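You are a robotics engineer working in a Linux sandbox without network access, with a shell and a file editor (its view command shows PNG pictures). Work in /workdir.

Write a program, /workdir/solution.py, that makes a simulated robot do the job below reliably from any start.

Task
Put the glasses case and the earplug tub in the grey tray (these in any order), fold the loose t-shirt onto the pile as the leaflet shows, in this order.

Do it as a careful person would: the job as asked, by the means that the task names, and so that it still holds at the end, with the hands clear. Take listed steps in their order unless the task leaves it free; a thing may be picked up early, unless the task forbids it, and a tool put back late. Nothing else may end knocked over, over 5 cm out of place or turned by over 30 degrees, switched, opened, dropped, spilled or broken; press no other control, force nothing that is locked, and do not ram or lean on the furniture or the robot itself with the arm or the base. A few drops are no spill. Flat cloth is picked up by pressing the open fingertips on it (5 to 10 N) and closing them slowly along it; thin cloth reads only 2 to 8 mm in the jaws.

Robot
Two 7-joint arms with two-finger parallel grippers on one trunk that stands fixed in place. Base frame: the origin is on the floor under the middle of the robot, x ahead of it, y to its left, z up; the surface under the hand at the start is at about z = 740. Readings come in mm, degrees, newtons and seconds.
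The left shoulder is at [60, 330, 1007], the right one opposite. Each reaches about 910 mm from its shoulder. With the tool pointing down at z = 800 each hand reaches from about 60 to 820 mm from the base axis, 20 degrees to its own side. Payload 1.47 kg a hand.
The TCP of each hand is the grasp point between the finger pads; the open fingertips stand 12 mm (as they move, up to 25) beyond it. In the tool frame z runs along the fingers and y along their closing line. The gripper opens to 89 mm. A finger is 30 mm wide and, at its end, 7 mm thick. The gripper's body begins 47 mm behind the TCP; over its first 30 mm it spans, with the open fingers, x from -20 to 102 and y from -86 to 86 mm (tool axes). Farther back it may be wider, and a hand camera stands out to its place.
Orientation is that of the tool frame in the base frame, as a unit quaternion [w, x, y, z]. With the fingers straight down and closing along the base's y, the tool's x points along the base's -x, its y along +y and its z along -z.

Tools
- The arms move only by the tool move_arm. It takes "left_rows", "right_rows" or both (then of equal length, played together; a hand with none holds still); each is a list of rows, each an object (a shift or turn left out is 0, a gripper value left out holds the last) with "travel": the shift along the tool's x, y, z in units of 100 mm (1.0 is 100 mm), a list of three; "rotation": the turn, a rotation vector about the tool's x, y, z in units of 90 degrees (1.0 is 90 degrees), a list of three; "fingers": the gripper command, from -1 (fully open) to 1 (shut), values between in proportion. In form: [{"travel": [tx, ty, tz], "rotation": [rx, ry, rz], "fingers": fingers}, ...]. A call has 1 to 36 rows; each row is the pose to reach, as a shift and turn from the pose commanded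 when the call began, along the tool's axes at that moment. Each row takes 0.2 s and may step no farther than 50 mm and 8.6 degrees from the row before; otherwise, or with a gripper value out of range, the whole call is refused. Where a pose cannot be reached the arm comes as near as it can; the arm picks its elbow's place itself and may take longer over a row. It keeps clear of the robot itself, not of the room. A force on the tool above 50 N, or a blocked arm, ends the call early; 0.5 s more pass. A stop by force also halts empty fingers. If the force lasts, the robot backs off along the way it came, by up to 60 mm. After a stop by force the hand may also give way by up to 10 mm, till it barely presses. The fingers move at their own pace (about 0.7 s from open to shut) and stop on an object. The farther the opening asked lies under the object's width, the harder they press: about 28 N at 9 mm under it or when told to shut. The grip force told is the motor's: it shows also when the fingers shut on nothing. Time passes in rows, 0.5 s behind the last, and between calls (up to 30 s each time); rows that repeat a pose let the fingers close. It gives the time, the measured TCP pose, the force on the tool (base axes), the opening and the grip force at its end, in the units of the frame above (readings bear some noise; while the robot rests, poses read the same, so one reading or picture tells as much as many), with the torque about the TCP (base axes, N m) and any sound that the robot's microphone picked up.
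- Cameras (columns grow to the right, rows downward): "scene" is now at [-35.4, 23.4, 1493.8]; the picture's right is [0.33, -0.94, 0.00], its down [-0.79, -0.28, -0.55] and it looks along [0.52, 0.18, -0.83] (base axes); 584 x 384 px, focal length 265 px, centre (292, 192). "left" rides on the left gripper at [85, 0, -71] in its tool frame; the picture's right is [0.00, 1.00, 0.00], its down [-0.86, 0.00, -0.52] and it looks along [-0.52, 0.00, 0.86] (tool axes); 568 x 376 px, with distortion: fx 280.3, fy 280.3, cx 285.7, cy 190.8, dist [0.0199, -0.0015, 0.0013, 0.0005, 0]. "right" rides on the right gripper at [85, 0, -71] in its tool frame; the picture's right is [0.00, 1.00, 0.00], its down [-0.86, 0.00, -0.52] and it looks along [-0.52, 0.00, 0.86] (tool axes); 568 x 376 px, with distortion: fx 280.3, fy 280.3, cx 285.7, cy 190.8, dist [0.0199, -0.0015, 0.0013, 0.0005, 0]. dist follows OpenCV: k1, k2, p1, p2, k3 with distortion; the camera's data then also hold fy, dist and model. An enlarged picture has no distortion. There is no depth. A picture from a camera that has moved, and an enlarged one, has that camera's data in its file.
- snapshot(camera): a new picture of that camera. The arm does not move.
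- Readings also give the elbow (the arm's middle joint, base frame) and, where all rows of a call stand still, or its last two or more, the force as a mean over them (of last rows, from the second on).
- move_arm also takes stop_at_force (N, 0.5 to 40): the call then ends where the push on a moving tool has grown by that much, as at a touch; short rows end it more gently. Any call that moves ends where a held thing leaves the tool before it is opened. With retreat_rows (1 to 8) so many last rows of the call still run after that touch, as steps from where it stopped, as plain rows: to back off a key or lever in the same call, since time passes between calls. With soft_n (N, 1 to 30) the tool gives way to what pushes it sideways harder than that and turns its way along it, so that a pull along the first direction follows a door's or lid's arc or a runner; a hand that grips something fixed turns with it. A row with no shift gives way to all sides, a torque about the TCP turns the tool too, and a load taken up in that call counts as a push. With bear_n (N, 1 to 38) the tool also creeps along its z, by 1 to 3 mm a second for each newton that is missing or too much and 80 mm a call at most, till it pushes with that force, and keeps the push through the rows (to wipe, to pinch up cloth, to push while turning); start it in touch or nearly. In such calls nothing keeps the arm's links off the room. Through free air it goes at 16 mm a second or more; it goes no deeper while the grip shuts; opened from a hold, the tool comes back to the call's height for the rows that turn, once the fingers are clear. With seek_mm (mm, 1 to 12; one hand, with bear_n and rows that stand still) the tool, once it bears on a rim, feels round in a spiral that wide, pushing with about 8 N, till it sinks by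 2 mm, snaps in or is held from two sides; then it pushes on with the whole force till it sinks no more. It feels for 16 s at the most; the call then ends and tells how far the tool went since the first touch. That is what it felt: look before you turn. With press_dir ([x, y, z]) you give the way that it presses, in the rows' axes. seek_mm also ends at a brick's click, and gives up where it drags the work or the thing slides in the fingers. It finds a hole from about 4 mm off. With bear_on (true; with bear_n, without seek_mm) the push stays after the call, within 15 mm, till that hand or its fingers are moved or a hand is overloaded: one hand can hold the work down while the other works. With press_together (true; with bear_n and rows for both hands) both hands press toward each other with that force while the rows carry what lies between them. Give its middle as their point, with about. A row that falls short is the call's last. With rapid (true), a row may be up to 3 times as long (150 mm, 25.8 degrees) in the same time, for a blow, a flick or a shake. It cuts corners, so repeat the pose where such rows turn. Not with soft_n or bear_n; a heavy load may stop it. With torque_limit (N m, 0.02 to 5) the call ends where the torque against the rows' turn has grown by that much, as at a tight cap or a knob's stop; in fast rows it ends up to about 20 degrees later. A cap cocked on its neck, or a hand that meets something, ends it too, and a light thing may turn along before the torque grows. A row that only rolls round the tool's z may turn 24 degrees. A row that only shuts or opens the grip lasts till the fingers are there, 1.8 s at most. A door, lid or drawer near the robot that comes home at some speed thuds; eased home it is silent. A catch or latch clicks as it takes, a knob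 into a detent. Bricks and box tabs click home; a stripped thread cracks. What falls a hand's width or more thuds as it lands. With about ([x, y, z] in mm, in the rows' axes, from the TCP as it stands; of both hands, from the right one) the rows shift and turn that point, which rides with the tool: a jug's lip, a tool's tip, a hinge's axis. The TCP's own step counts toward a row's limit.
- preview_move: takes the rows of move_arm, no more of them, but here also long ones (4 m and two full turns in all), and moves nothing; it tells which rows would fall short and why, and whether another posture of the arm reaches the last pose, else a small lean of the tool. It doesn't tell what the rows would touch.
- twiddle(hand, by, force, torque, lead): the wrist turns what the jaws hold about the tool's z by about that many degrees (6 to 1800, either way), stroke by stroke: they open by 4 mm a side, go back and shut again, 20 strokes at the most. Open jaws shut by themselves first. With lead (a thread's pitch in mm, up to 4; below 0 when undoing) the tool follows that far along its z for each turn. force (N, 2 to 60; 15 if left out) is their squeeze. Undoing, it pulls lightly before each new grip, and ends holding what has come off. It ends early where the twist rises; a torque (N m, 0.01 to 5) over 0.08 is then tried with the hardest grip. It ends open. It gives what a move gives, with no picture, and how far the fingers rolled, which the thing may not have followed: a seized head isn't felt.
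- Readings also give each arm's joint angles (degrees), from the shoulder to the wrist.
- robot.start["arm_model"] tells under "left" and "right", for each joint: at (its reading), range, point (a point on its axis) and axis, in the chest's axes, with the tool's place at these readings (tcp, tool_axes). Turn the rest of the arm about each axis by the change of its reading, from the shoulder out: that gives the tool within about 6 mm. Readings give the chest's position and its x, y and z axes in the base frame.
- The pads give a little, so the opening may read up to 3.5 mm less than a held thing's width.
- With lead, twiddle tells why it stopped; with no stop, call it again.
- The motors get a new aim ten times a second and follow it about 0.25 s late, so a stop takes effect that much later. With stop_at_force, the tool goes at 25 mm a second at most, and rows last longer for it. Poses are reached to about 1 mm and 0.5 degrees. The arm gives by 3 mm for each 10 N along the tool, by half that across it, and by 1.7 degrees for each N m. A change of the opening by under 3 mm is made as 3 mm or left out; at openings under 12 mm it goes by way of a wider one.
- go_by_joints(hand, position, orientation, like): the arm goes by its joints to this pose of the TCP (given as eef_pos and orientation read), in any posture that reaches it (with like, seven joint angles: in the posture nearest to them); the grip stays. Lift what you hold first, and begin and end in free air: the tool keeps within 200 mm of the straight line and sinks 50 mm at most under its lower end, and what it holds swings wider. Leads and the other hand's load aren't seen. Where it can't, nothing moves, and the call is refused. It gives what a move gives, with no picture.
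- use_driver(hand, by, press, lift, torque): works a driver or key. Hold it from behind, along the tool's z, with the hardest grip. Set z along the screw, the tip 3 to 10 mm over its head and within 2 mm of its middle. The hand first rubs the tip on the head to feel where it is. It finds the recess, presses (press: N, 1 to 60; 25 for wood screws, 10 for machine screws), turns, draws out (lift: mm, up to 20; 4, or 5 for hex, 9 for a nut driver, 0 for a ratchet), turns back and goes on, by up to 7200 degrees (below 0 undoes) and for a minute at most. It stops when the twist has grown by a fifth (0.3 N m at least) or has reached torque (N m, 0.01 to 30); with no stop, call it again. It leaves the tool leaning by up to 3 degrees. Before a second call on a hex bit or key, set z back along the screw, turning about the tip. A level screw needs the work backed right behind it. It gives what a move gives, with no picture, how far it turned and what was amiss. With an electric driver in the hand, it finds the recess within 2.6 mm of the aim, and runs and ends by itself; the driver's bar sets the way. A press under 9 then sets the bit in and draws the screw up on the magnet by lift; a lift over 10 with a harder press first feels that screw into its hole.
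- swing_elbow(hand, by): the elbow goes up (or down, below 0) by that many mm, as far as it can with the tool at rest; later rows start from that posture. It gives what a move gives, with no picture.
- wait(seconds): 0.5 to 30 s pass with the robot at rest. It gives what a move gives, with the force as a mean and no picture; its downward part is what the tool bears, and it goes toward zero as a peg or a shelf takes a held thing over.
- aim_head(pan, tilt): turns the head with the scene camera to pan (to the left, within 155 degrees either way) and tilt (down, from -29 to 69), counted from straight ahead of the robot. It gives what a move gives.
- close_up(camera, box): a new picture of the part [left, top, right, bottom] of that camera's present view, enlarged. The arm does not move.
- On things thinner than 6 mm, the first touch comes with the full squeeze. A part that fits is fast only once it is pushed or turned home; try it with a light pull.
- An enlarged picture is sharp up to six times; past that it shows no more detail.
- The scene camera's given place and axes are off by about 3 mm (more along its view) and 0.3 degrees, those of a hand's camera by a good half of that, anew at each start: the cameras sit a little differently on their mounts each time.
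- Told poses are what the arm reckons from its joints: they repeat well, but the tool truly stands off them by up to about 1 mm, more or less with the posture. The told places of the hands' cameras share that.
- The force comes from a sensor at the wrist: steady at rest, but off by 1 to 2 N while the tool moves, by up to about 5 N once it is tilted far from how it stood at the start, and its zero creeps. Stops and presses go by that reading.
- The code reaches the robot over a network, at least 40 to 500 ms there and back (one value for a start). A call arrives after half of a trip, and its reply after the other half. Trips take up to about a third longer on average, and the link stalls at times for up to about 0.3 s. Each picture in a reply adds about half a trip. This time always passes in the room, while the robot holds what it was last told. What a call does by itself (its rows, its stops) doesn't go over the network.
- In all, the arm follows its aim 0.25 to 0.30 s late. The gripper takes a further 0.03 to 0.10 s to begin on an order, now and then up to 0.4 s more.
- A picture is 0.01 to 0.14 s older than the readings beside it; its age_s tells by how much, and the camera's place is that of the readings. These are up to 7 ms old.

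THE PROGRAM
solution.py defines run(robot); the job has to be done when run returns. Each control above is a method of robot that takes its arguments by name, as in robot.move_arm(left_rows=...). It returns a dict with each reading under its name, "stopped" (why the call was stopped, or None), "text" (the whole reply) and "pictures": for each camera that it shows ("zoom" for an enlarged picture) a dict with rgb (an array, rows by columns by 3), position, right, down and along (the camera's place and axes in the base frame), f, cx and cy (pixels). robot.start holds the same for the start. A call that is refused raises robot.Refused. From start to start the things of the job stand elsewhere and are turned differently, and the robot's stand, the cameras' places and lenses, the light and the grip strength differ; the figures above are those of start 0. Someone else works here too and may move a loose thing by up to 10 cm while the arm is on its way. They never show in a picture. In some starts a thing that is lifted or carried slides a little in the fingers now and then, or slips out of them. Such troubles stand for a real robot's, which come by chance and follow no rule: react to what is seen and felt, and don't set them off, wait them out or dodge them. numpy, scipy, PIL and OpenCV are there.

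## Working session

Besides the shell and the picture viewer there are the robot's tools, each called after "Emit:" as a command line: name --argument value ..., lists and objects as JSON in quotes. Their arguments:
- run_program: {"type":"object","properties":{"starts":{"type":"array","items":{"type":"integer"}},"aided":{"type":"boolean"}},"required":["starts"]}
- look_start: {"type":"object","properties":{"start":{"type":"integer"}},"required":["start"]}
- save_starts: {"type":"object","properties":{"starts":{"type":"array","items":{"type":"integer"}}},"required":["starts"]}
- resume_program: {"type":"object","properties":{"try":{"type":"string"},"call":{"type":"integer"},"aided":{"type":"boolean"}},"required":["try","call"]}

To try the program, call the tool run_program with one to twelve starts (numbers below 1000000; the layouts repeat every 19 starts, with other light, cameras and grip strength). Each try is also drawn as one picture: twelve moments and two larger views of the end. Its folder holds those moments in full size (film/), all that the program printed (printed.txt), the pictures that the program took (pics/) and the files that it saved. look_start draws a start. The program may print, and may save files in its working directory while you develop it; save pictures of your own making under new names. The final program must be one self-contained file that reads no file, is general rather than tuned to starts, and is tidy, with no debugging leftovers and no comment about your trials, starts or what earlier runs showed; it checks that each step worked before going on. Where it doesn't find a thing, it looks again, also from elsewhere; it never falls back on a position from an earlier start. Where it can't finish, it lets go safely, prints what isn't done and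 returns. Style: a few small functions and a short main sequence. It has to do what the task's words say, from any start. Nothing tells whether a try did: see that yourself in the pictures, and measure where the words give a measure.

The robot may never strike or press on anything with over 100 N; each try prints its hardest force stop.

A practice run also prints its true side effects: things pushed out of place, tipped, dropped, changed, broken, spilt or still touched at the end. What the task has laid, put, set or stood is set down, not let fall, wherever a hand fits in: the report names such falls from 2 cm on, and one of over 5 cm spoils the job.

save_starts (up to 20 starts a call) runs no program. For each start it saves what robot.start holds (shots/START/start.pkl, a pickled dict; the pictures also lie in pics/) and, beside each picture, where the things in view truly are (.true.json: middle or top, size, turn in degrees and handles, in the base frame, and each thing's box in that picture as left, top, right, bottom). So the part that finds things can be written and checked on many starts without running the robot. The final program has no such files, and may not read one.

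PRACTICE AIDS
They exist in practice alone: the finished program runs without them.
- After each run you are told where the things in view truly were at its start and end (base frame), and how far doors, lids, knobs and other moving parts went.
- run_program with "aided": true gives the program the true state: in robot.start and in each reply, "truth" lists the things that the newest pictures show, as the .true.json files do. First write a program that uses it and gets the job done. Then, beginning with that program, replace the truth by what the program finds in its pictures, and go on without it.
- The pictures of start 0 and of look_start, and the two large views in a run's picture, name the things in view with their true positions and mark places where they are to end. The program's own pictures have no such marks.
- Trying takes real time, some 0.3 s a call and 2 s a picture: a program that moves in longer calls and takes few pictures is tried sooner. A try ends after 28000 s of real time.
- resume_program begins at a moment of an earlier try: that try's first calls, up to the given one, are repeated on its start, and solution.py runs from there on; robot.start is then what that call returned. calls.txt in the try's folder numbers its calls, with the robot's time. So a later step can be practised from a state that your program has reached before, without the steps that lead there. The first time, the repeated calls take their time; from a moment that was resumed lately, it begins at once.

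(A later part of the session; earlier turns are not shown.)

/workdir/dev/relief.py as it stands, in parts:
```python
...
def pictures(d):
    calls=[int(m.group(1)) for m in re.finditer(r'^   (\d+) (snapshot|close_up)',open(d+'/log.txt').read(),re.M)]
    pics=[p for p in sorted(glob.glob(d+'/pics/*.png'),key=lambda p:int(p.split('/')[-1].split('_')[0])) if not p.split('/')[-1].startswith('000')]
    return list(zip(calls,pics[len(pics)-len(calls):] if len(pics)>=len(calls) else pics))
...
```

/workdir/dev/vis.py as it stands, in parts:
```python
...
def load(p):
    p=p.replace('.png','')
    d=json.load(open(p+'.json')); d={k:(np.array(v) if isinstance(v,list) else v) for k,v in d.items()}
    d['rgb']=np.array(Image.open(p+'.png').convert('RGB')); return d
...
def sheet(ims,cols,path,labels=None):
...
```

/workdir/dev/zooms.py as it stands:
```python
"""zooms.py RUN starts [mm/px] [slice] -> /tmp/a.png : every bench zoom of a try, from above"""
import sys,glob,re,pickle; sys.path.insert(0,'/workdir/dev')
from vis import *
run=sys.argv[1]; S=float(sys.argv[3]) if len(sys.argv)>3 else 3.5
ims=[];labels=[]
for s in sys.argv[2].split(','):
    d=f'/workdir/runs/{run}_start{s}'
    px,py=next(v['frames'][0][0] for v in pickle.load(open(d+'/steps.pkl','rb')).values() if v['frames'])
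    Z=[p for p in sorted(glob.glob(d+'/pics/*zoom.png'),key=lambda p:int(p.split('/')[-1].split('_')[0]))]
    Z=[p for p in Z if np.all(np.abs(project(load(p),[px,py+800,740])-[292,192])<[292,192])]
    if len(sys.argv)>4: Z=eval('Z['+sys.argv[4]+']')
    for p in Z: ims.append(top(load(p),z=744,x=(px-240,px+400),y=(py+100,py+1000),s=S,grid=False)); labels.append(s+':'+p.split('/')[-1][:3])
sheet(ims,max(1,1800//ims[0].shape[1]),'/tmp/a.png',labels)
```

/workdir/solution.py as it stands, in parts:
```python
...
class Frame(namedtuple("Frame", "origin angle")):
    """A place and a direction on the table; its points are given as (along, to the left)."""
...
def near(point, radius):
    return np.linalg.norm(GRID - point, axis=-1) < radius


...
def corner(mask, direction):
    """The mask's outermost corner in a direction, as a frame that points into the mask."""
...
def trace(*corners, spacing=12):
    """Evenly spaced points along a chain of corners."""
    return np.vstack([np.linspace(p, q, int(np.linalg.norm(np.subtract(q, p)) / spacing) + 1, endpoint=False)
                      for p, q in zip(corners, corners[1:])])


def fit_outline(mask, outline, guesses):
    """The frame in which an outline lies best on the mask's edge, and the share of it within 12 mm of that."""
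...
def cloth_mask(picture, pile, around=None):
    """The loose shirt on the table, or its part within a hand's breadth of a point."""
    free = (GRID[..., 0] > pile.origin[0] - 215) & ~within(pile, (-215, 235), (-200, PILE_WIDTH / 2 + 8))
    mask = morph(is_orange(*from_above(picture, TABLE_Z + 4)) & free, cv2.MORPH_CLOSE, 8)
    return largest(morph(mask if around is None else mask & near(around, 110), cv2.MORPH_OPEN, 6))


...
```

Emit:
run_program --starts '[0,1,2,3,4,5,6,8,10,13,14,17]' --aided true

```text
start 0: the program ran to its end; ended at 517 s after 246 calls; force stops 0; side effects: none; picture: runs/037_start0/film.png
truly, at the start (base frame, mm): glasses case middle [378.0, -100.0, 799.0], turned -78.0 degrees; grey tray inside top [718.0, -80.0, 744.0], turned -90.0 degrees; earplug tub middle [488.0, -80.0, 796.0], turned -90.0 degrees; orange work t-shirt middle [486.0, 316.0, 761.0], its own corners (two of the hem, then the upper outer ends) [[383.0, 340.0, 761.0], [433.0, 302.0, 759.0], [383.0, 331.0, 741.0], [348.0, 510.0, 741.0]], the middle of its top edge [558.0, 447.0, 741.0], 25% lying open; folded work t-shirt middle [452.0, -114.0, 769.0], turned -89.0 degrees; folded work t-shirt middle [469.0, -109.0, 749.0], turned -91.0 degrees
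truly, at the end (base frame, mm): glasses case middle [714.0, -115.0, 764.0], turned -89.0 degrees; grey tray inside top [718.0, -80.0, 744.0], turned -90.0 degrees; earplug tub middle [712.0, 5.0, 761.0], turned -12.0 degrees; orange work t-shirt middle [476.0, 446.0, 746.0], its own corners (two of the hem, then the upper outer ends) [[327.0, 772.0, 767.0], [568.0, 537.0, 743.0], [322.0, 67.0, 758.0], [745.0, 585.0, 741.0]], the middle of its top edge [651.0, 238.0, 742.0], 67% lying open; folded work t-shirt middle [452.0, -114.0, 769.0], turned -89.0 degrees; folded work t-shirt middle [469.0, -109.0, 749.0], turned -91.0 degrees; grey tray middle [718.0, -80.0, 755.0], turned -90.0 degrees
Beginning the shirt anew: the shirt does not spread out.
rt 2712 calls 246

start 1: the program ran to its end; ended at 424 s after 220 calls; force stops 0; side effects: none; picture: runs/037_start1/film.png
truly, at the start (base frame, mm): glasses case middle [328.0, -250.0, 799.0], turned -78.0 degrees; grey tray inside top [668.0, -230.0, 744.0], turned -90.0 degrees; earplug tub middle [438.0, -230.0, 796.0], turned -90.0 degrees; orange work t-shirt middle [458.0, 262.0, 761.0], its own corners (two of the hem, then the upper outer ends) [[353.0, 258.0, 761.0], [410.0, 234.0, 759.0], [355.0, 250.0, 741.0], [274.0, 413.0, 741.0]], the middle of its top edge [493.0, 407.0, 741.0], 25% lying open; folded work t-shirt middle [402.0, -264.0, 769.0], turned -89.0 degrees; folded work t-shirt middle [419.0, -259.0, 749.0], turned -91.0 degrees; grey tray middle [668.0, -230.0, 755.0], turned -90.0 degrees
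truly, at the end (base frame, mm): glasses case middle [671.0, -266.0, 764.0], turned -91.0 degrees; grey tray inside top [668.0, -230.0, 744.0], turned -90.0 degrees; earplug tub middle [671.0, -146.0, 761.0], turned -11.0 degrees; orange work t-shirt middle [378.0, -264.0, 793.0], its own corners (two of the hem, then the upper outer ends) [[540.0, -142.0, 806.0], [507.0, -326.0, 796.0], [346.0, -298.0, 784.0], [449.0, -205.0, 794.0]], the middle of its top edge [491.0, -254.0, 803.0], 27% lying open; folded work t-shirt middle [402.0, -264.0, 769.0], turned -89.0 degrees; folded work t-shirt middle [419.0, -259.0, 749.0], turned -91.0 degrees; grey tray middle [668.0, -230.0, 755.0], turned -90.0 degrees
rt 2463 calls 220

start 2: the program ran to its end; ended at 483 s after 222 calls; force stops 0; side effects: none; picture: runs/037_start2/film.png
truly, at the start (base frame, mm): glasses case middle [478.0, -200.0, 799.0], turned -78.0 degrees; grey tray inside top [818.0, -180.0, 744.0], turned -90.0 degrees; earplug tub middle [588.0, -180.0, 796.0], turned -90.0 degrees; orange work t-shirt middle [664.0, 274.0, 761.0], its own corners (two of the hem, then the upper outer ends) [[560.0, 276.0, 761.0], [615.0, 249.0, 759.0], [561.0, 267.0, 741.0], [489.0, 434.0, 741.0]], the middle of its top edge [707.0, 418.0, 741.0], 25% lying open; folded work t-shirt middle [552.0, -214.0, 769.0], turned -89.0 degrees; folded work t-shirt middle [569.0, -209.0, 749.0], turned -91.0 degrees
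truly, at the end (base frame, mm): glasses case middle [811.0, -217.0, 764.0], turned -91.0 degrees; grey tray inside top [818.0, -180.0, 744.0], turned -90.0 degrees; earplug tub middle [810.0, -94.0, 761.0], turned -10.0 degrees; orange work t-shirt middle [514.0, -222.0, 794.0], its own corners (two of the hem, then the upper outer ends) [[642.0, -142.0, 788.0], [666.0, -271.0, 786.0], [507.0, -186.0, 809.0], [572.0, -124.0, 786.0]], the middle of its top edge [675.0, -177.0, 788.0], 27% lying open; folded work t-shirt middle [552.0, -214.0, 769.0], turned -89.0 degrees; folded work t-shirt middle [569.0, -209.0, 749.0], turned -91.0 degrees
rt 2468 calls 222

start 3: the program ran to its end; ended at 449 s after 247 calls; force stops 0; side effects: none; picture: runs/037_start3/film.png
truly, at the start (base frame, mm): glasses case middle [378.0, -250.0, 799.0], turned -78.0 degrees; grey tray inside top [718.0, -230.0, 744.0], turned -90.0 degrees; earplug tub middle [488.0, -230.0, 796.0], turned -90.0 degrees; orange work t-shirt middle [500.0, 237.0, 761.0], its own corners (two of the hem, then the upper outer ends) [[409.0, 288.0, 761.0], [445.0, 238.0, 759.0], [406.0, 280.0, 741.0], [422.0, 461.0, 741.0]], the middle of its top edge [606.0, 343.0, 741.0], 25% lying open; folded work t-shirt middle [452.0, -264.0, 769.0], turned -89.0 degrees; folded work t-shirt middle [469.0, -259.0, 749.0], turned -91.0 degrees; grey tray middle [718.0, -230.0, 755.0], turned -90.0 degrees
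truly, at the end (base frame, mm): glasses case middle [720.0, -266.0, 764.0], turned -90.0 degrees; grey tray inside top [718.0, -230.0, 744.0], turned -90.0 degrees; earplug tub middle [718.0, -147.0, 761.0], turned -94.0 degrees; orange work t-shirt middle [421.0, -261.0, 792.0], its own corners (two of the hem, then the upper outer ends) [[599.0, -180.0, 811.0], [589.0, -356.0, 804.0], [386.0, -249.0, 784.0], [475.0, -172.0, 795.0]], the middle of its top edge [580.0, -237.0, 799.0], 28% lying open; folded work t-shirt middle [452.0, -264.0, 769.0], turned -89.0 degrees; folded work t-shirt middle [469.0, -259.0, 749.0], turned -91.0 degrees; grey tray middle [718.0, -230.0, 755.0], turned -90.0 degrees
Trying the earplug tub again: the earplug tub is not in the fingers.
rt 2485 calls 247

start 4: the program ran to its end; ended at 400 s after 219 calls; force stops 0; side effects: none; picture: runs/037_start4/film.png
truly, at the start (base frame, mm): glasses case middle [328.0, -200.0, 799.0], turned -78.0 degrees; grey tray inside top [668.0, -180.0, 744.0], turned -90.0 degrees; earplug tub middle [438.0, -180.0, 796.0], turned -90.0 degrees; orange work t-shirt middle [438.0, 301.0, 761.0], its own corners (two of the hem, then the upper outer ends) [[339.0, 336.0, 761.0], [383.0, 293.0, 759.0], [338.0, 327.0, 741.0], [321.0, 508.0, 741.0]], the middle of its top edge [524.0, 424.0, 741.0], 25% lying open; folded work t-shirt middle [402.0, -214.0, 769.0], turned -89.0 degrees; folded work t-shirt middle [419.0, -209.0, 749.0], turned -91.0 degrees
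truly, at the end (base frame, mm): glasses case middle [667.0, -216.0, 764.0], turned -90.0 degrees; grey tray inside top [668.0, -180.0, 744.0], turned -90.0 degrees; earplug tub middle [666.0, -95.0, 761.0], turned -11.0 degrees; orange work t-shirt middle [375.0, -208.0, 793.0], its own corners (two of the hem, then the upper outer ends) [[552.0, -132.0, 791.0], [532.0, -302.0, 804.0], [341.0, -174.0, 784.0], [449.0, -104.0, 799.0]], the middle of its top edge [535.0, -203.0, 795.0], 26% lying open; folded work t-shirt middle [402.0, -214.0, 769.0], turned -89.0 degrees; folded work t-shirt middle [419.0, -209.0, 749.0], turned -91.0 degrees; grey tray middle [668.0, -180.0, 755.0], turned -90.0 degrees; t-shirt leaflet middle [839.0, -235.0, 873.0], turned -90.0 degrees
rt 2412 calls 219

start 5: the program ran to its end; ended at 466 s after 220 calls; force stops 0; side effects: none; picture: runs/037_start5/film.png
truly, at the start (base frame, mm): glasses case middle [377.0, -197.0, 799.0], turned -77.0 degrees; grey tray inside top [718.0, -180.0, 744.0], turned -90.0 degrees; earplug tub middle [487.0, -176.0, 796.0], turned -89.0 degrees; orange work t-shirt middle [536.0, 233.0, 761.0], its own corners (two of the hem, then the upper outer ends) [[438.0, 270.0, 761.0], [481.0, 226.0, 759.0], [437.0, 262.0, 741.0], [426.0, 444.0, 741.0]], the middle of its top edge [625.0, 354.0, 741.0], 25% lying open; folded work t-shirt middle [451.0, -210.0, 769.0], turned -88.0 degrees; folded work t-shirt middle [468.0, -204.0, 749.0], turned -91.0 degrees; grey tray middle [718.0, -180.0, 755.0], turned -90.0 degrees
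truly, at the end (base frame, mm): glasses case middle [717.0, -217.0, 764.0], turned -90.0 degrees; grey tray inside top [718.0, -180.0, 744.0], turned -90.0 degrees; earplug tub middle [718.0, -95.0, 761.0], turned -12.0 degrees; orange work t-shirt middle [375.0, -257.0, 785.0], its own corners (two of the hem, then the upper outer ends) [[579.0, -121.0, 794.0], [536.0, -286.0, 797.0], [371.0, -221.0, 784.0], [212.0, -299.0, 647.0]], the middle of its top edge [475.0, -327.0, 812.0], 30% lying open; folded work t-shirt middle [451.0, -210.0, 769.0], turned -88.0 degrees; folded work t-shirt middle [468.0, -204.0, 749.0], turned -91.0 degrees; grey tray middle [718.0, -180.0, 755.0], turned -90.0 degrees
rt 2436 calls 220

start 6: the program ran to its end; ended at 402 s after 220 calls; force stops 0; side effects: none; picture: runs/037_start6/film.png
truly, at the start (base frame, mm): glasses case middle [427.0, -228.0, 799.0], turned -77.0 degrees; grey tray inside top [768.0, -230.0, 744.0], turned -90.0 degrees; earplug tub middle [537.0, -207.0, 796.0], turned -89.0 degrees; orange work t-shirt middle [487.0, 246.0, 761.0], its own corners (two of the hem, then the upper outer ends) [[387.0, 279.0, 761.0], [432.0, 237.0, 759.0], [386.0, 271.0, 741.0], [367.0, 452.0, 741.0]], the middle of its top edge [571.0, 370.0, 741.0], 25% lying open; folded work t-shirt middle [501.0, -241.0, 769.0], turned -88.0 degrees; folded work t-shirt middle [518.0, -235.0, 749.0], turned -91.0 degrees
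truly, at the end (base frame, mm): glasses case middle [766.0, -268.0, 764.0], turned -90.0 degrees; grey tray inside top [768.0, -230.0, 744.0], turned -90.0 degrees; earplug tub middle [762.0, -147.0, 761.0], turned -10.0 degrees; orange work t-shirt middle [469.0, -231.0, 793.0], its own corners (two of the hem, then the upper outer ends) [[627.0, -150.0, 795.0], [596.0, -308.0, 785.0], [464.0, -207.0, 784.0], [550.0, -135.0, 789.0]], the middle of its top edge [638.0, -226.0, 785.0], 26% lying open; folded work t-shirt middle [501.0, -241.0, 769.0], turned -88.0 degrees; folded work t-shirt middle [518.0, -235.0, 749.0], turned -91.0 degrees; grey tray middle [768.0, -230.0, 755.0], turned -90.0 degrees
rt 2501 calls 220

start 8: the program ran to its end; ended at 388 s after 219 calls; force stops 0; side effects: none; picture: runs/037_start8/film.png
truly, at the start (base frame, mm): glasses case middle [328.0, -248.0, 799.0], turned -78.0 degrees; grey tray inside top [668.0, -230.0, 744.0], turned -90.0 degrees; earplug tub middle [438.0, -228.0, 796.0], turned -90.0 degrees; orange work t-shirt middle [462.0, 264.0, 761.0], its own corners (two of the hem, then the upper outer ends) [[357.0, 268.0, 761.0], [412.0, 240.0, 759.0], [358.0, 260.0, 741.0], [290.0, 428.0, 741.0]], the middle of its top edge [508.0, 406.0, 741.0], 25% lying open; folded work t-shirt middle [401.0, -262.0, 769.0], turned -89.0 degrees; folded work t-shirt middle [419.0, -257.0, 749.0], turned -91.0 degrees; grey tray middle [668.0, -230.0, 755.0], turned -90.0 degrees
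truly, at the end (base frame, mm): glasses case middle [668.0, -266.0, 764.0], turned -90.0 degrees; grey tray inside top [668.0, -230.0, 744.0], turned -90.0 degrees; earplug tub middle [667.0, -145.0, 761.0], turned -12.0 degrees; orange work t-shirt middle [373.0, -252.0, 793.0], its own corners (two of the hem, then the upper outer ends) [[537.0, -162.0, 798.0], [548.0, -319.0, 781.0], [346.0, -226.0, 784.0], [455.0, -143.0, 795.0]], the middle of its top edge [540.0, -257.0, 788.0], 27% lying open; folded work t-shirt middle [402.0, -262.0, 769.0], turned -89.0 degrees; folded work t-shirt middle [419.0, -257.0, 749.0], turned -91.0 degrees; grey tray middle [668.0, -230.0, 755.0], turned -90.0 degrees
rt 2431 calls 219

start 10: the program ran to its end; ended at 425 s after 220 calls; force stops 0; side effects: none; picture: runs/037_start10/film.png
truly, at the start (base frame, mm): glasses case middle [428.0, -250.0, 799.0], turned -78.0 degrees; grey tray inside top [768.0, -230.0, 744.0], turned -90.0 degrees; earplug tub middle [538.0, -230.0, 796.0], turned -90.0 degrees; orange work t-shirt middle [532.0, 211.0, 761.0], its own corners (two of the hem, then the upper outer ends) [[427.0, 216.0, 761.0], [482.0, 188.0, 759.0], [428.0, 208.0, 741.0], [362.0, 377.0, 741.0]], the middle of its top edge [580.0, 353.0, 741.0], 25% lying open; folded work t-shirt middle [502.0, -264.0, 769.0], turned -89.0 degrees; folded work t-shirt middle [519.0, -259.0, 749.0], turned -91.0 degrees
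truly, at the end (base frame, mm): glasses case middle [766.0, -265.0, 764.0], turned -90.0 degrees; grey tray inside top [768.0, -230.0, 744.0], turned -90.0 degrees; earplug tub middle [765.0, -150.0, 761.0], turned -12.0 degrees; orange work t-shirt middle [419.0, -320.0, 780.0], its own corners (two of the hem, then the upper outer ends) [[627.0, -123.0, 786.0], [659.0, -386.0, 784.0], [418.0, -314.0, 816.0], [267.0, -312.0, 603.0]], the middle of its top edge [478.0, -431.0, 789.0], 32% lying open; folded work t-shirt middle [502.0, -264.0, 769.0], turned -89.0 degrees; folded work t-shirt middle [519.0, -259.0, 749.0], turned -91.0 degrees; grey tray middle [768.0, -230.0, 755.0], turned -90.0 degrees
rt 2370 calls 220

start 13: the program ran to its end; ended at 449 s after 218 calls; force stops 0; side effects: none; picture: runs/037_start13/film.png
truly, at the start (base frame, mm): glasses case middle [428.0, -100.0, 799.0], turned -78.0 degrees; grey tray inside top [768.0, -80.0, 744.0], turned -90.0 degrees; earplug tub middle [538.0, -80.0, 796.0], turned -90.0 degrees; orange work t-shirt middle [578.0, 365.0, 761.0], its own corners (two of the hem, then the upper outer ends) [[476.0, 391.0, 761.0], [524.0, 352.0, 759.0], [476.0, 382.0, 741.0], [443.0, 562.0, 741.0]], the middle of its top edge [652.0, 495.0, 741.0], 25% lying open; folded work t-shirt middle [502.0, -114.0, 769.0], turned -89.0 degrees; folded work t-shirt middle [519.0, -109.0, 749.0], turned -91.0 degrees; grey tray middle [768.0, -80.0, 755.0], turned -90.0 degrees
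truly, at the end (base frame, mm): glasses case middle [763.0, -115.0, 764.0], turned -90.0 degrees; grey tray inside top [768.0, -80.0, 744.0], turned -90.0 degrees; earplug tub middle [763.0, 6.0, 761.0], turned -12.0 degrees; orange work t-shirt middle [418.0, -72.0, 776.0], its own corners (two of the hem, then the upper outer ends) [[585.0, 1.0, 807.0], [587.0, -213.0, 809.0], [275.0, -66.0, 586.0], [534.0, -14.0, 789.0]], the middle of its top edge [463.0, 54.0, 782.0], 31% lying open; folded work t-shirt middle [502.0, -114.0, 769.0], turned -89.0 degrees; folded work t-shirt middle [519.0, -109.0, 749.0], turned -91.0 degrees
rt 2444 calls 218

start 14: the program ran to its end; ended at 407 s after 224 calls; force stops 0; side effects: none; picture: runs/037_start14/film.png
truly, at the start (base frame, mm): glasses case middle [328.0, -150.0, 799.0], turned -78.0 degrees; grey tray inside top [668.0, -130.0, 744.0], turned -90.0 degrees; earplug tub middle [438.0, -130.0, 796.0], turned -90.0 degrees; orange work t-shirt middle [465.0, 343.0, 761.0], its own corners (two of the hem, then the upper outer ends) [[360.0, 343.0, 761.0], [417.0, 317.0, 759.0], [362.0, 335.0, 741.0], [288.0, 501.0, 741.0]], the middle of its top edge [507.0, 487.0, 741.0], 25% lying open; folded work t-shirt middle [402.0, -164.0, 769.0], turned -89.0 degrees; folded work t-shirt middle [419.0, -159.0, 749.0], turned -91.0 degrees; grey tray middle [668.0, -130.0, 755.0], turned -90.0 degrees
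truly, at the end (base frame, mm): glasses case middle [667.0, -168.0, 764.0], turned -91.0 degrees; grey tray inside top [668.0, -130.0, 744.0], turned -90.0 degrees; earplug tub middle [668.0, -47.0, 761.0], turned -87.0 degrees; orange work t-shirt middle [359.0, -165.0, 795.0], its own corners (two of the hem, then the upper outer ends) [[509.0, -79.0, 788.0], [522.0, -206.0, 786.0], [328.0, -130.0, 812.0], [449.0, -82.0, 800.0]], the middle of its top edge [521.0, -164.0, 786.0], 26% lying open; folded work t-shirt middle [402.0, -164.0, 769.0], turned -89.0 degrees; folded work t-shirt middle [419.0, -159.0, 749.0], turned -91.0 degrees; grey tray middle [668.0, -130.0, 755.0], turned -90.0 degrees
rt 2264 calls 224

start 17: the program ran to its end; ended at 419 s after 223 calls; force stops 0; side effects: none; picture: runs/037_start17/film.png
truly, at the start (base frame, mm): glasses case middle [327.0, -91.0, 799.0], turned -78.0 degrees; grey tray inside top [668.0, -80.0, 744.0], turned -90.0 degrees; earplug tub middle [437.0, -71.0, 796.0], turned -90.0 degrees; orange work t-shirt middle [417.0, 388.0, 761.0], its own corners (two of the hem, then the upper outer ends) [[324.0, 437.0, 761.0], [362.0, 388.0, 759.0], [322.0, 428.0, 741.0], [333.0, 610.0, 741.0]], the middle of its top edge [520.0, 496.0, 741.0], 25% lying open; folded work t-shirt middle [400.0, -105.0, 769.0], turned -89.0 degrees; folded work t-shirt middle [418.0, -99.0, 749.0], turned -91.0 degrees; grey tray middle [668.0, -80.0, 755.0], turned -90.0 degrees
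truly, at the end (base frame, mm): glasses case middle [669.0, -115.0, 764.0], turned -90.0 degrees; grey tray inside top [668.0, -80.0, 744.0], turned -90.0 degrees; earplug tub middle [670.0, 3.0, 761.0], turned -11.0 degrees; orange work t-shirt middle [363.0, -74.0, 798.0], its own corners (two of the hem, then the upper outer ends) [[550.0, -48.0, 795.0], [512.0, -161.0, 809.0], [338.0, -37.0, 799.0], [453.0, 23.0, 789.0]], the middle of its top edge [462.0, 23.0, 804.0], 25% lying open; folded work t-shirt middle [400.0, -105.0, 769.0], turned -89.0 degrees; folded work t-shirt middle [418.0, -99.0, 749.0], turned -91.0 degrees; grey tray middle [668.0, -80.0, 755.0], turned -90.0 degrees
rt 2516 calls 223
```

```bash
cd /workdir; python3 dev/exp.py 037_start1,037_start2,037_start3,037_start4,037_start6,037_start8 1.7; cp /tmp/a.png /tmp/b.png; python3 dev/exp.py 037_start5,037_start10,037_start13,037_start14,037_start17 1.7
```

```text
037_start1 jaws [('7.2', '2.7'), ('6.1', '2.3'), ('10.6', '9.1'), ('9.9', '8.0')] hang [('222', '9.9', '8.0')] | size ['686 297', '356 324'] | top_z: 841, corners: 540, -142, 806, 507, -326, 796, 346, -298, 784, 449, -205, 794, neck: 491, -254, 803 []
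037_start2 jaws [('3.6', '4.5'), ('2.1', '3.9'), ('7.2', '7.2'), ('3.6', '6.9')] hang [('228', '3.6', '6.9')] | size ['693 292', '351 308'] | top_z: 825, corners: 642, -142, 788, 666, -271, 786, 507, -186, 809, 572, -124, 786, neck: 675, -177, 788 []
037_start3 jaws [('5.6', '7.1'), ('3.6', '4.1'), ('9.5', '7.1'), ('9.2', '6.8')] hang [('252', '9.2', '6.8')] | size ['687 293', '349 314'] | top_z: 831, corners: 599, -180, 811, 589, -356, 804, 386, -249, 784, 475, -172, 795, neck: 580, -237, 799 []
037_start4 jaws [('5.4', '8.2'), ('2.4', '6.8'), ('7.5', '8.5'), ('6.5', '8.2')] hang [('258', '6.5', '8.2')] | size ['678 300', '349 314'] | top_z: 824, corners: 552, -132, 791, 532, -302, 804, 341, -174, 784, 449, -104, 799, neck: 535, -203, 795 []
037_start6 jaws [('6.4', '3.2'), ('3.6', '2.8'), ('9.6', '8.0'), ('8.8', '6.8')] hang [('221', '8.8', '6.8')] | size ['685 284', '360 301'] | top_z: 824, corners: 627, -150, 795, 596, -308, 785, 464, -207, 784, 550, -135, 789, neck: 638, -226, 785 []
037_start8 jaws [('3.4', '4.6'), ('3.0', '4.6'), ('9.9', '9.1'), ('8.7', '8.4')] hang [('226', '8.7', '8.4')] | size ['693 288', '358 308'] | top_z: 828, corners: 537, -162, 798, 548, -319, 781, 346, -226, 784, 455, -143, 795, neck: 540, -257, 788 []
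037_start10 jaws [('2.4', '4.4'), ('2.4', '4.1'), ('7.7', '6.8'), ('2.4', '6.5')] hang [('277', '2.4', '6.5')] | size ['704 315', '357 328'] | top_z: 830, corners: 627, -123, 786, 659, -386, 784, 418, -314, 816, 267, -312, 603, neck: 478, -431, 789 []
037_start13 jaws [('4.0', '4.3'), ('6.5', '6.1')] hang [('254', '4.0', '5.8')] | size ['699 308', '362 318'] | top_z: 827, corners: 585, 1, 807, 587, -213, 809, 275, -66, 586, 534, -14, 789, neck: 463, 54, 782 []
037_start14 jaws [('3.2', '6.7'), ('2.4', '4.8'), ('7.2', '6.7'), ('6.4', '6.1')] hang [('237', '6.4', '6.1')] | size ['687 286', '357 303'] | top_z: 822, corners: 509, -79, 788, 522, -206, 786, 328, -130, 812, 449, -82, 800, neck: 521, -164, 786 []
037_start17 jaws [('3.6', '3.6'), ('5.2', '4.4'), ('9.2', '4.4')] hang [('217', '8.8', '4.4')] | size ['703 277', '350 290'] | top_z: 861, corners: 550, -48, 795, 512, -161, 809, 338, -37, 799, 453, 23, 789, neck: 462, 23, 804 []
037_start5 jaws [('4.8', '2.8'), ('7.6', '6.4'), ('4.4', '6.0')] hang [('236', '4.4', '6.0')] | size ['692 292', '360 332'] | top_z: 842, corners: 579, -121, 794, 536, -286, 797, 371, -221, 784, 212, -299, 647, neck: 475, -327, 812 []
```

View /tmp/b.png

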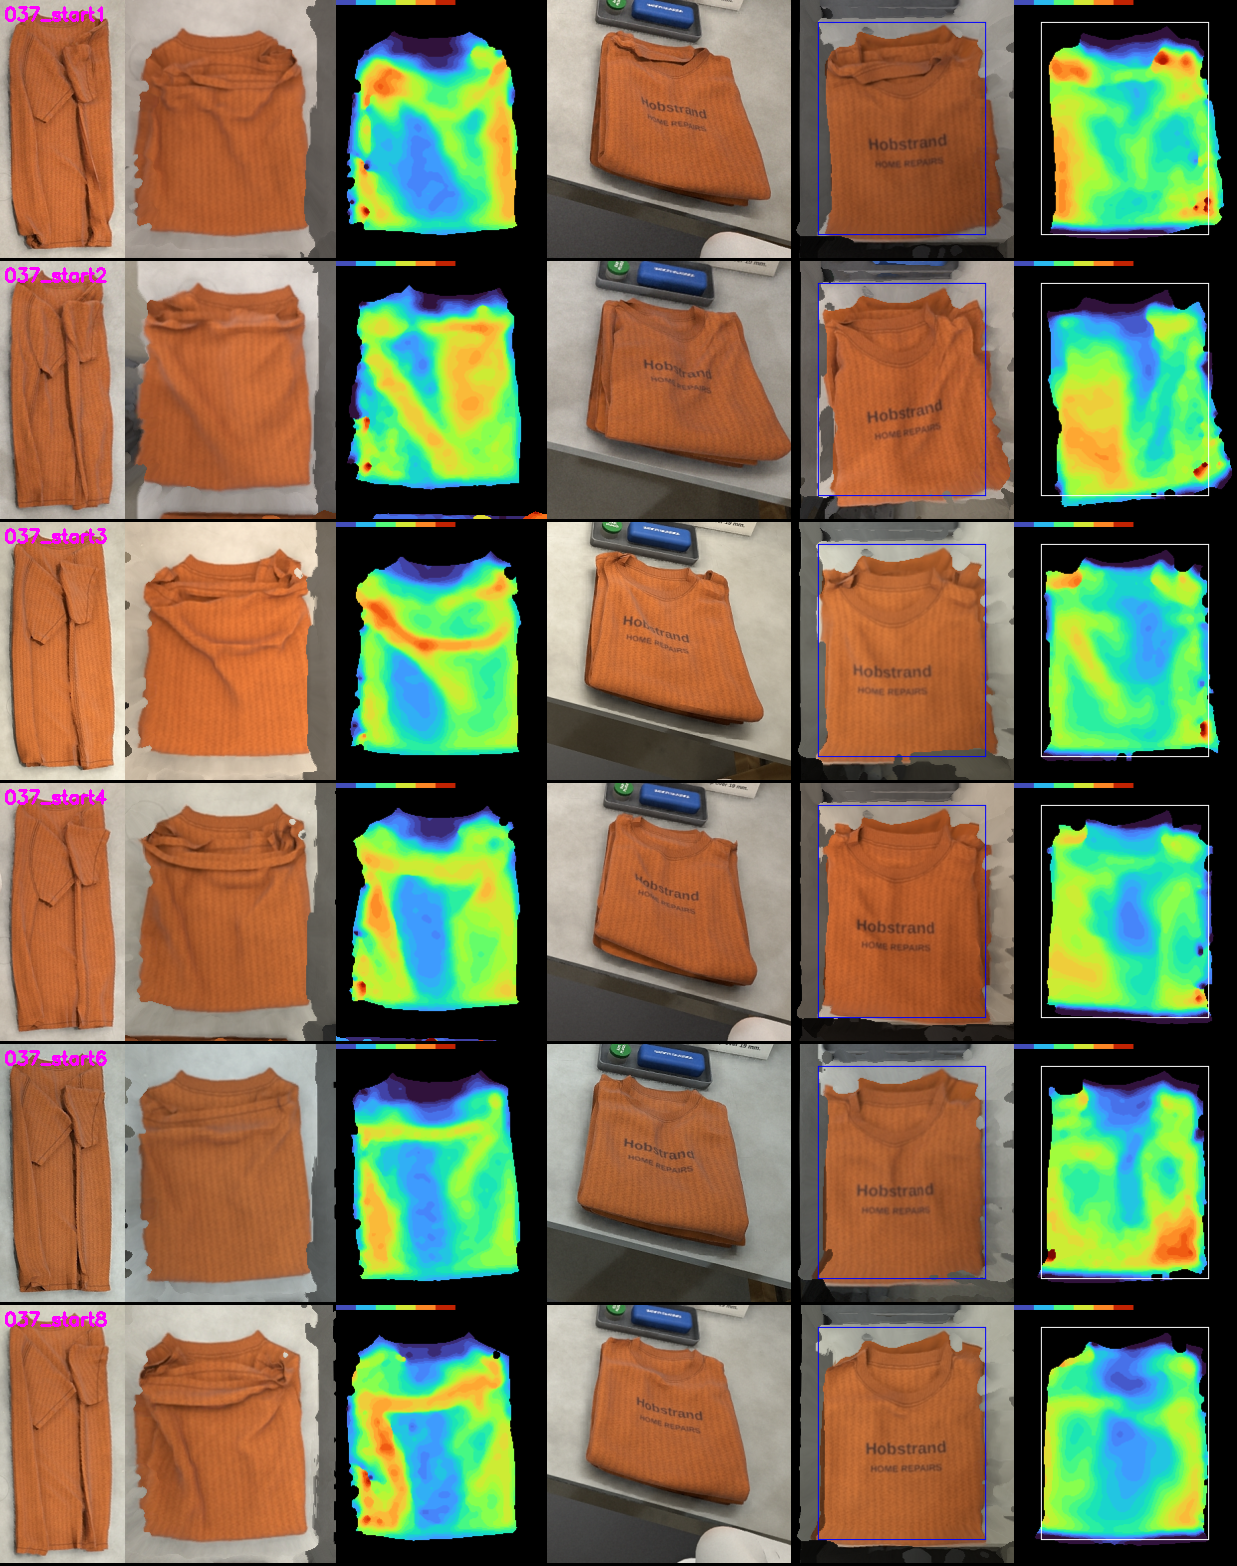

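View /tmp/a.png

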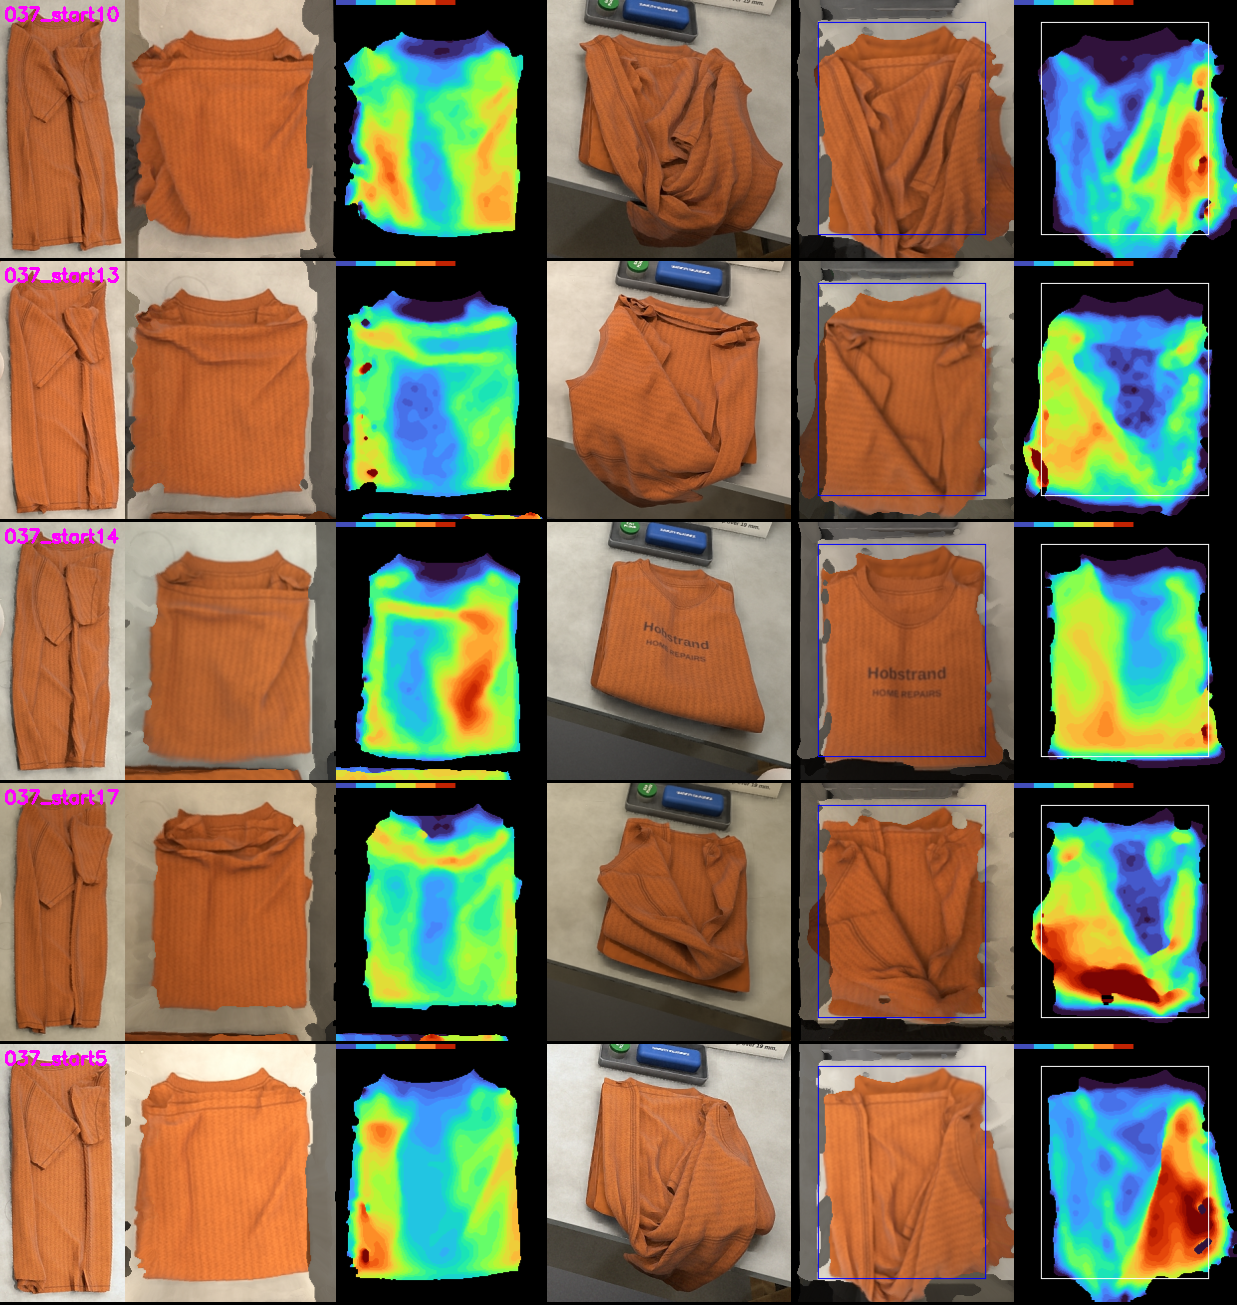

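```bash
cd /workdir; python3 - <<'E'
import sys,re; sys.path.insert(0,'dev')
from vis import *; from relief import pictures
ims=[];L=[]
for s in (8,6,14,4,3,1):
    d=f'runs/037_start{s}'; P=pictures(d); log=open(d+'/log.txt').read()
    at,cx,cy=re.findall(r'stereo pile (\d+) (\S+) (\S+)',log)[0]; cx,cy=float(cx),float(cy)
    Z=[p for c,p in P if c<=int(at) and 'zoom' in p]
    p=[p for c,p in P if c>int(at)][0]
    a=load(Z[-2])['rgb'][20:260,110:470]; b=load(Z[-1])['rgb'][20:260,110:470]
    ims+= [cv2.resize(a,None,fx=1.25,fy=1.25,interpolation=cv2.INTER_CUBIC),cv2.resize(b,None,fx=1.25,fy=1.25,interpolation=cv2.INTER_CUBIC)]; L+=[f'{s} held',f'{s} end']
sheet(ims,4,'/tmp/a.png',L)
E
python3 dev/zooms.py 037 0 3.0 >/dev/null; python3 - <<'E'
from PIL import Image
E
grep -v '^   [0-9]' runs/037_start0/log.txt | sed -n '/fold_shirt/,$p' | cut -c1-200 | head -40
```

```text
> fold_shirt @86 F([ 449. -112.],0.0)
> spread_face_down @86 F([ 449. -112.],0.0)
> trail @86 F([ 449. -112.],0.0) 145.00
      truth {'top_z': 815.0, 'own_corners': [[383.0, 340.0, 761.0], [433.0, 302.0, 759.0], [383.0, 331.0, 741.0], [348.0, 510.0, 741.0]], 'neck': [558.0, 447.0, 741.0]}
> stretch_out @101 F([ 449. -112.],0.0)
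      truth {'top_z': 777.0, 'own_corners': [[546.0, 357.0, 741.0], [335.0, 66.0, 742.0], [696.0, 296.0, 741.0], [350.0, 820.0, 743.0]], 'neck': [688.0, 647.0, 742.0]}
  = find_shirt None
> trail @122 F([ 449. -112.],0.0) 0.00
      truth {'top_z': 777.0, 'own_corners': [[546.0, 357.0, 741.0], [335.0, 66.0, 742.0], [696.0, 296.0, 741.0], [350.0, 820.0, 743.0]], 'neck': [688.0, 647.0, 742.0]}
> stretch_out @137 F([ 449. -112.],0.0)
      truth {'top_z': 804.0, 'own_corners': [[339.0, 56.0, 742.0], [340.0, 193.0, 772.0], [388.0, 604.0, 751.0], [474.0, 171.0, 741.0]], 'neck': [530.0, 539.0, 742.0]}
  = find_shirt None
> trail @156 F([ 449. -112.],0.0) 0.00
      truth {'top_z': 804.0, 'own_corners': [[339.0, 56.0, 742.0], [340.0, 193.0, 772.0], [388.0, 604.0, 751.0], [474.0, 171.0, 741.0]], 'neck': [530.0, 539.0, 742.0]}
> stretch_out @171 F([ 449. -112.],0.0)
      truth {'top_z': 777.0, 'own_corners': [[613.0, 207.0, 744.0], [340.0, 94.0, 741.0], [555.0, 497.0, 741.0], [511.0, 631.0, 741.0]], 'neck': [352.0, 770.0, 742.0]}
  = find_shirt None
> trail @192 F([ 449. -112.],0.0) 0.00
      truth {'top_z': 777.0, 'own_corners': [[613.0, 207.0, 744.0], [340.0, 94.0, 741.0], [555.0, 497.0, 741.0], [511.0, 631.0, 741.0]], 'neck': [352.0, 770.0, 742.0]}
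> stretch_out @207 F([ 449. -112.],0.0)
      truth {'top_z': 775.0, 'own_corners': [[327.0, 772.0, 767.0], [568.0, 537.0, 743.0], [322.0, 67.0, 758.0], [745.0, 585.0, 741.0]], 'neck': [651.0, 238.0, 742.0]}
  = find_shirt None
  = fold_shirt 0.00
      truth {'top_z': 775.0, 'own_corners': [[327.0, 772.0, 767.0], [568.0, 537.0, 743.0], [322.0, 67.0, 758.0], [745.0, 585.0, 741.0]], 'neck': [651.0, 238.0, 742.0]}
  stereo pile 236 449.35089285283476 -112.38839284173076
      truth {'top_z': 775.0, 'own_corners': [[327.0, 772.0, 767.0], [568.0, 537.0, 743.0], [322.0, 67.0, 758.0], [745.0, 585.0, 741.0]], 'neck': [651.0, 238.0, 742.0]}
```

View /tmp/a.png

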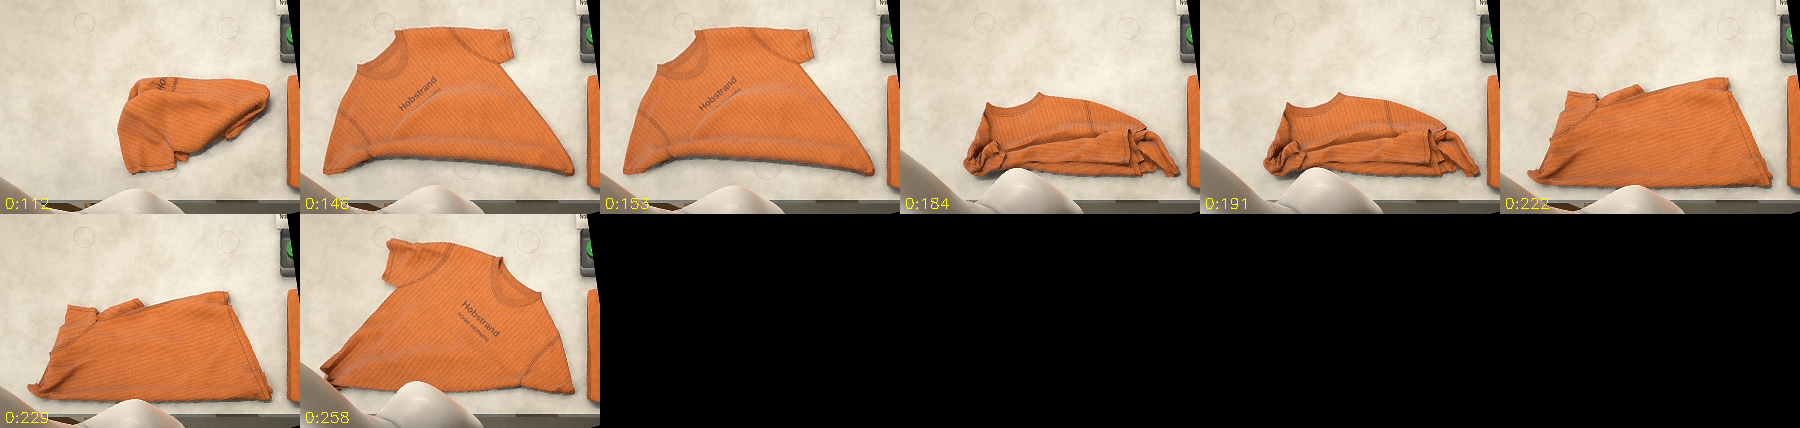

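```bash
cd /workdir; cat > dev/collar.py <<'E'
"""collar.py dirs -> /tmp/a.png : held and final zooms"""
import sys,re,os; sys.path.insert(0,'/workdir/dev')
from vis import *; from relief import pictures
ims=[];L=[]
for s in sys.argv[1].split(','):
    d='/workdir/runs/'+next(r for r in sorted(os.listdir('/workdir/runs')) if r==s or (len(s)==3 and r.startswith(s))); P=pictures(d); log=open(d+'/log.txt').read()
    at=re.findall(r'stereo pile (\d+)',log)[-1]
    Z=[p for c,p in P if c<=int(at) and 'zoom' in p]
    for z in Z[-2:]: ims.append(cv2.resize(load(z)['rgb'][20:260,110:470],None,fx=1.25,fy=1.25,interpolation=cv2.INTER_CUBIC)); L.append(s)
sheet(ims,4,'/tmp/a.png',L)
E
python3 dev/collar.py 037_start8,037_start6,037_start14,037_start4,037_start3,037_start1
cat > /tmp/fs.py <<'E'
import sys; sys.path.insert(0,'/workdir/dev'); sys.path.insert(0,'/workdir')
from vis import load
import solution as S, numpy as np
pile=S.Frame(np.array([449.,-112]),0)
m=S.cloth_mask(load('/workdir/runs/037_start0/pics/146_zoom.png'),pile)
out=S.trace(S.NECK,S.SHOULDER,S.SLEEVE,S.CUFF,S.ARMPIT,S.HEM)
for a in range(-150,-80,15):
    g=S.Frame(S.corner(m,a+35).origin-S.Frame(0,a).at(S.HEM),a); f,k=S.fit_outline(m,out,[g]); print(a,g.origin,f,k,(m&S.near(f.at(S.HEM),80)).any())
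E
python3 /tmp/fs.py
```

```text
-150 [803. 612.] Frame(origin=array([671., 656.]), angle=np.float64(-137.34086040812338)) 0.6 True
-135 [649. 715.] Frame(origin=array([671., 656.]), angle=np.float64(-137.34043820563792)) 0.6 True
-120 [476. 775.] Frame(origin=array([671., 656.]), angle=np.float64(-137.3407378135561)) 0.6 True
-105 [307. 791.] Frame(origin=array([167., 797.]), angle=np.float64(-95.05535669180205)) 0.4875 True
-90 [520. 948.] Frame(origin=array([402., 740.]), angle=np.float64(-75.53267207003749)) 0.2875 False
```

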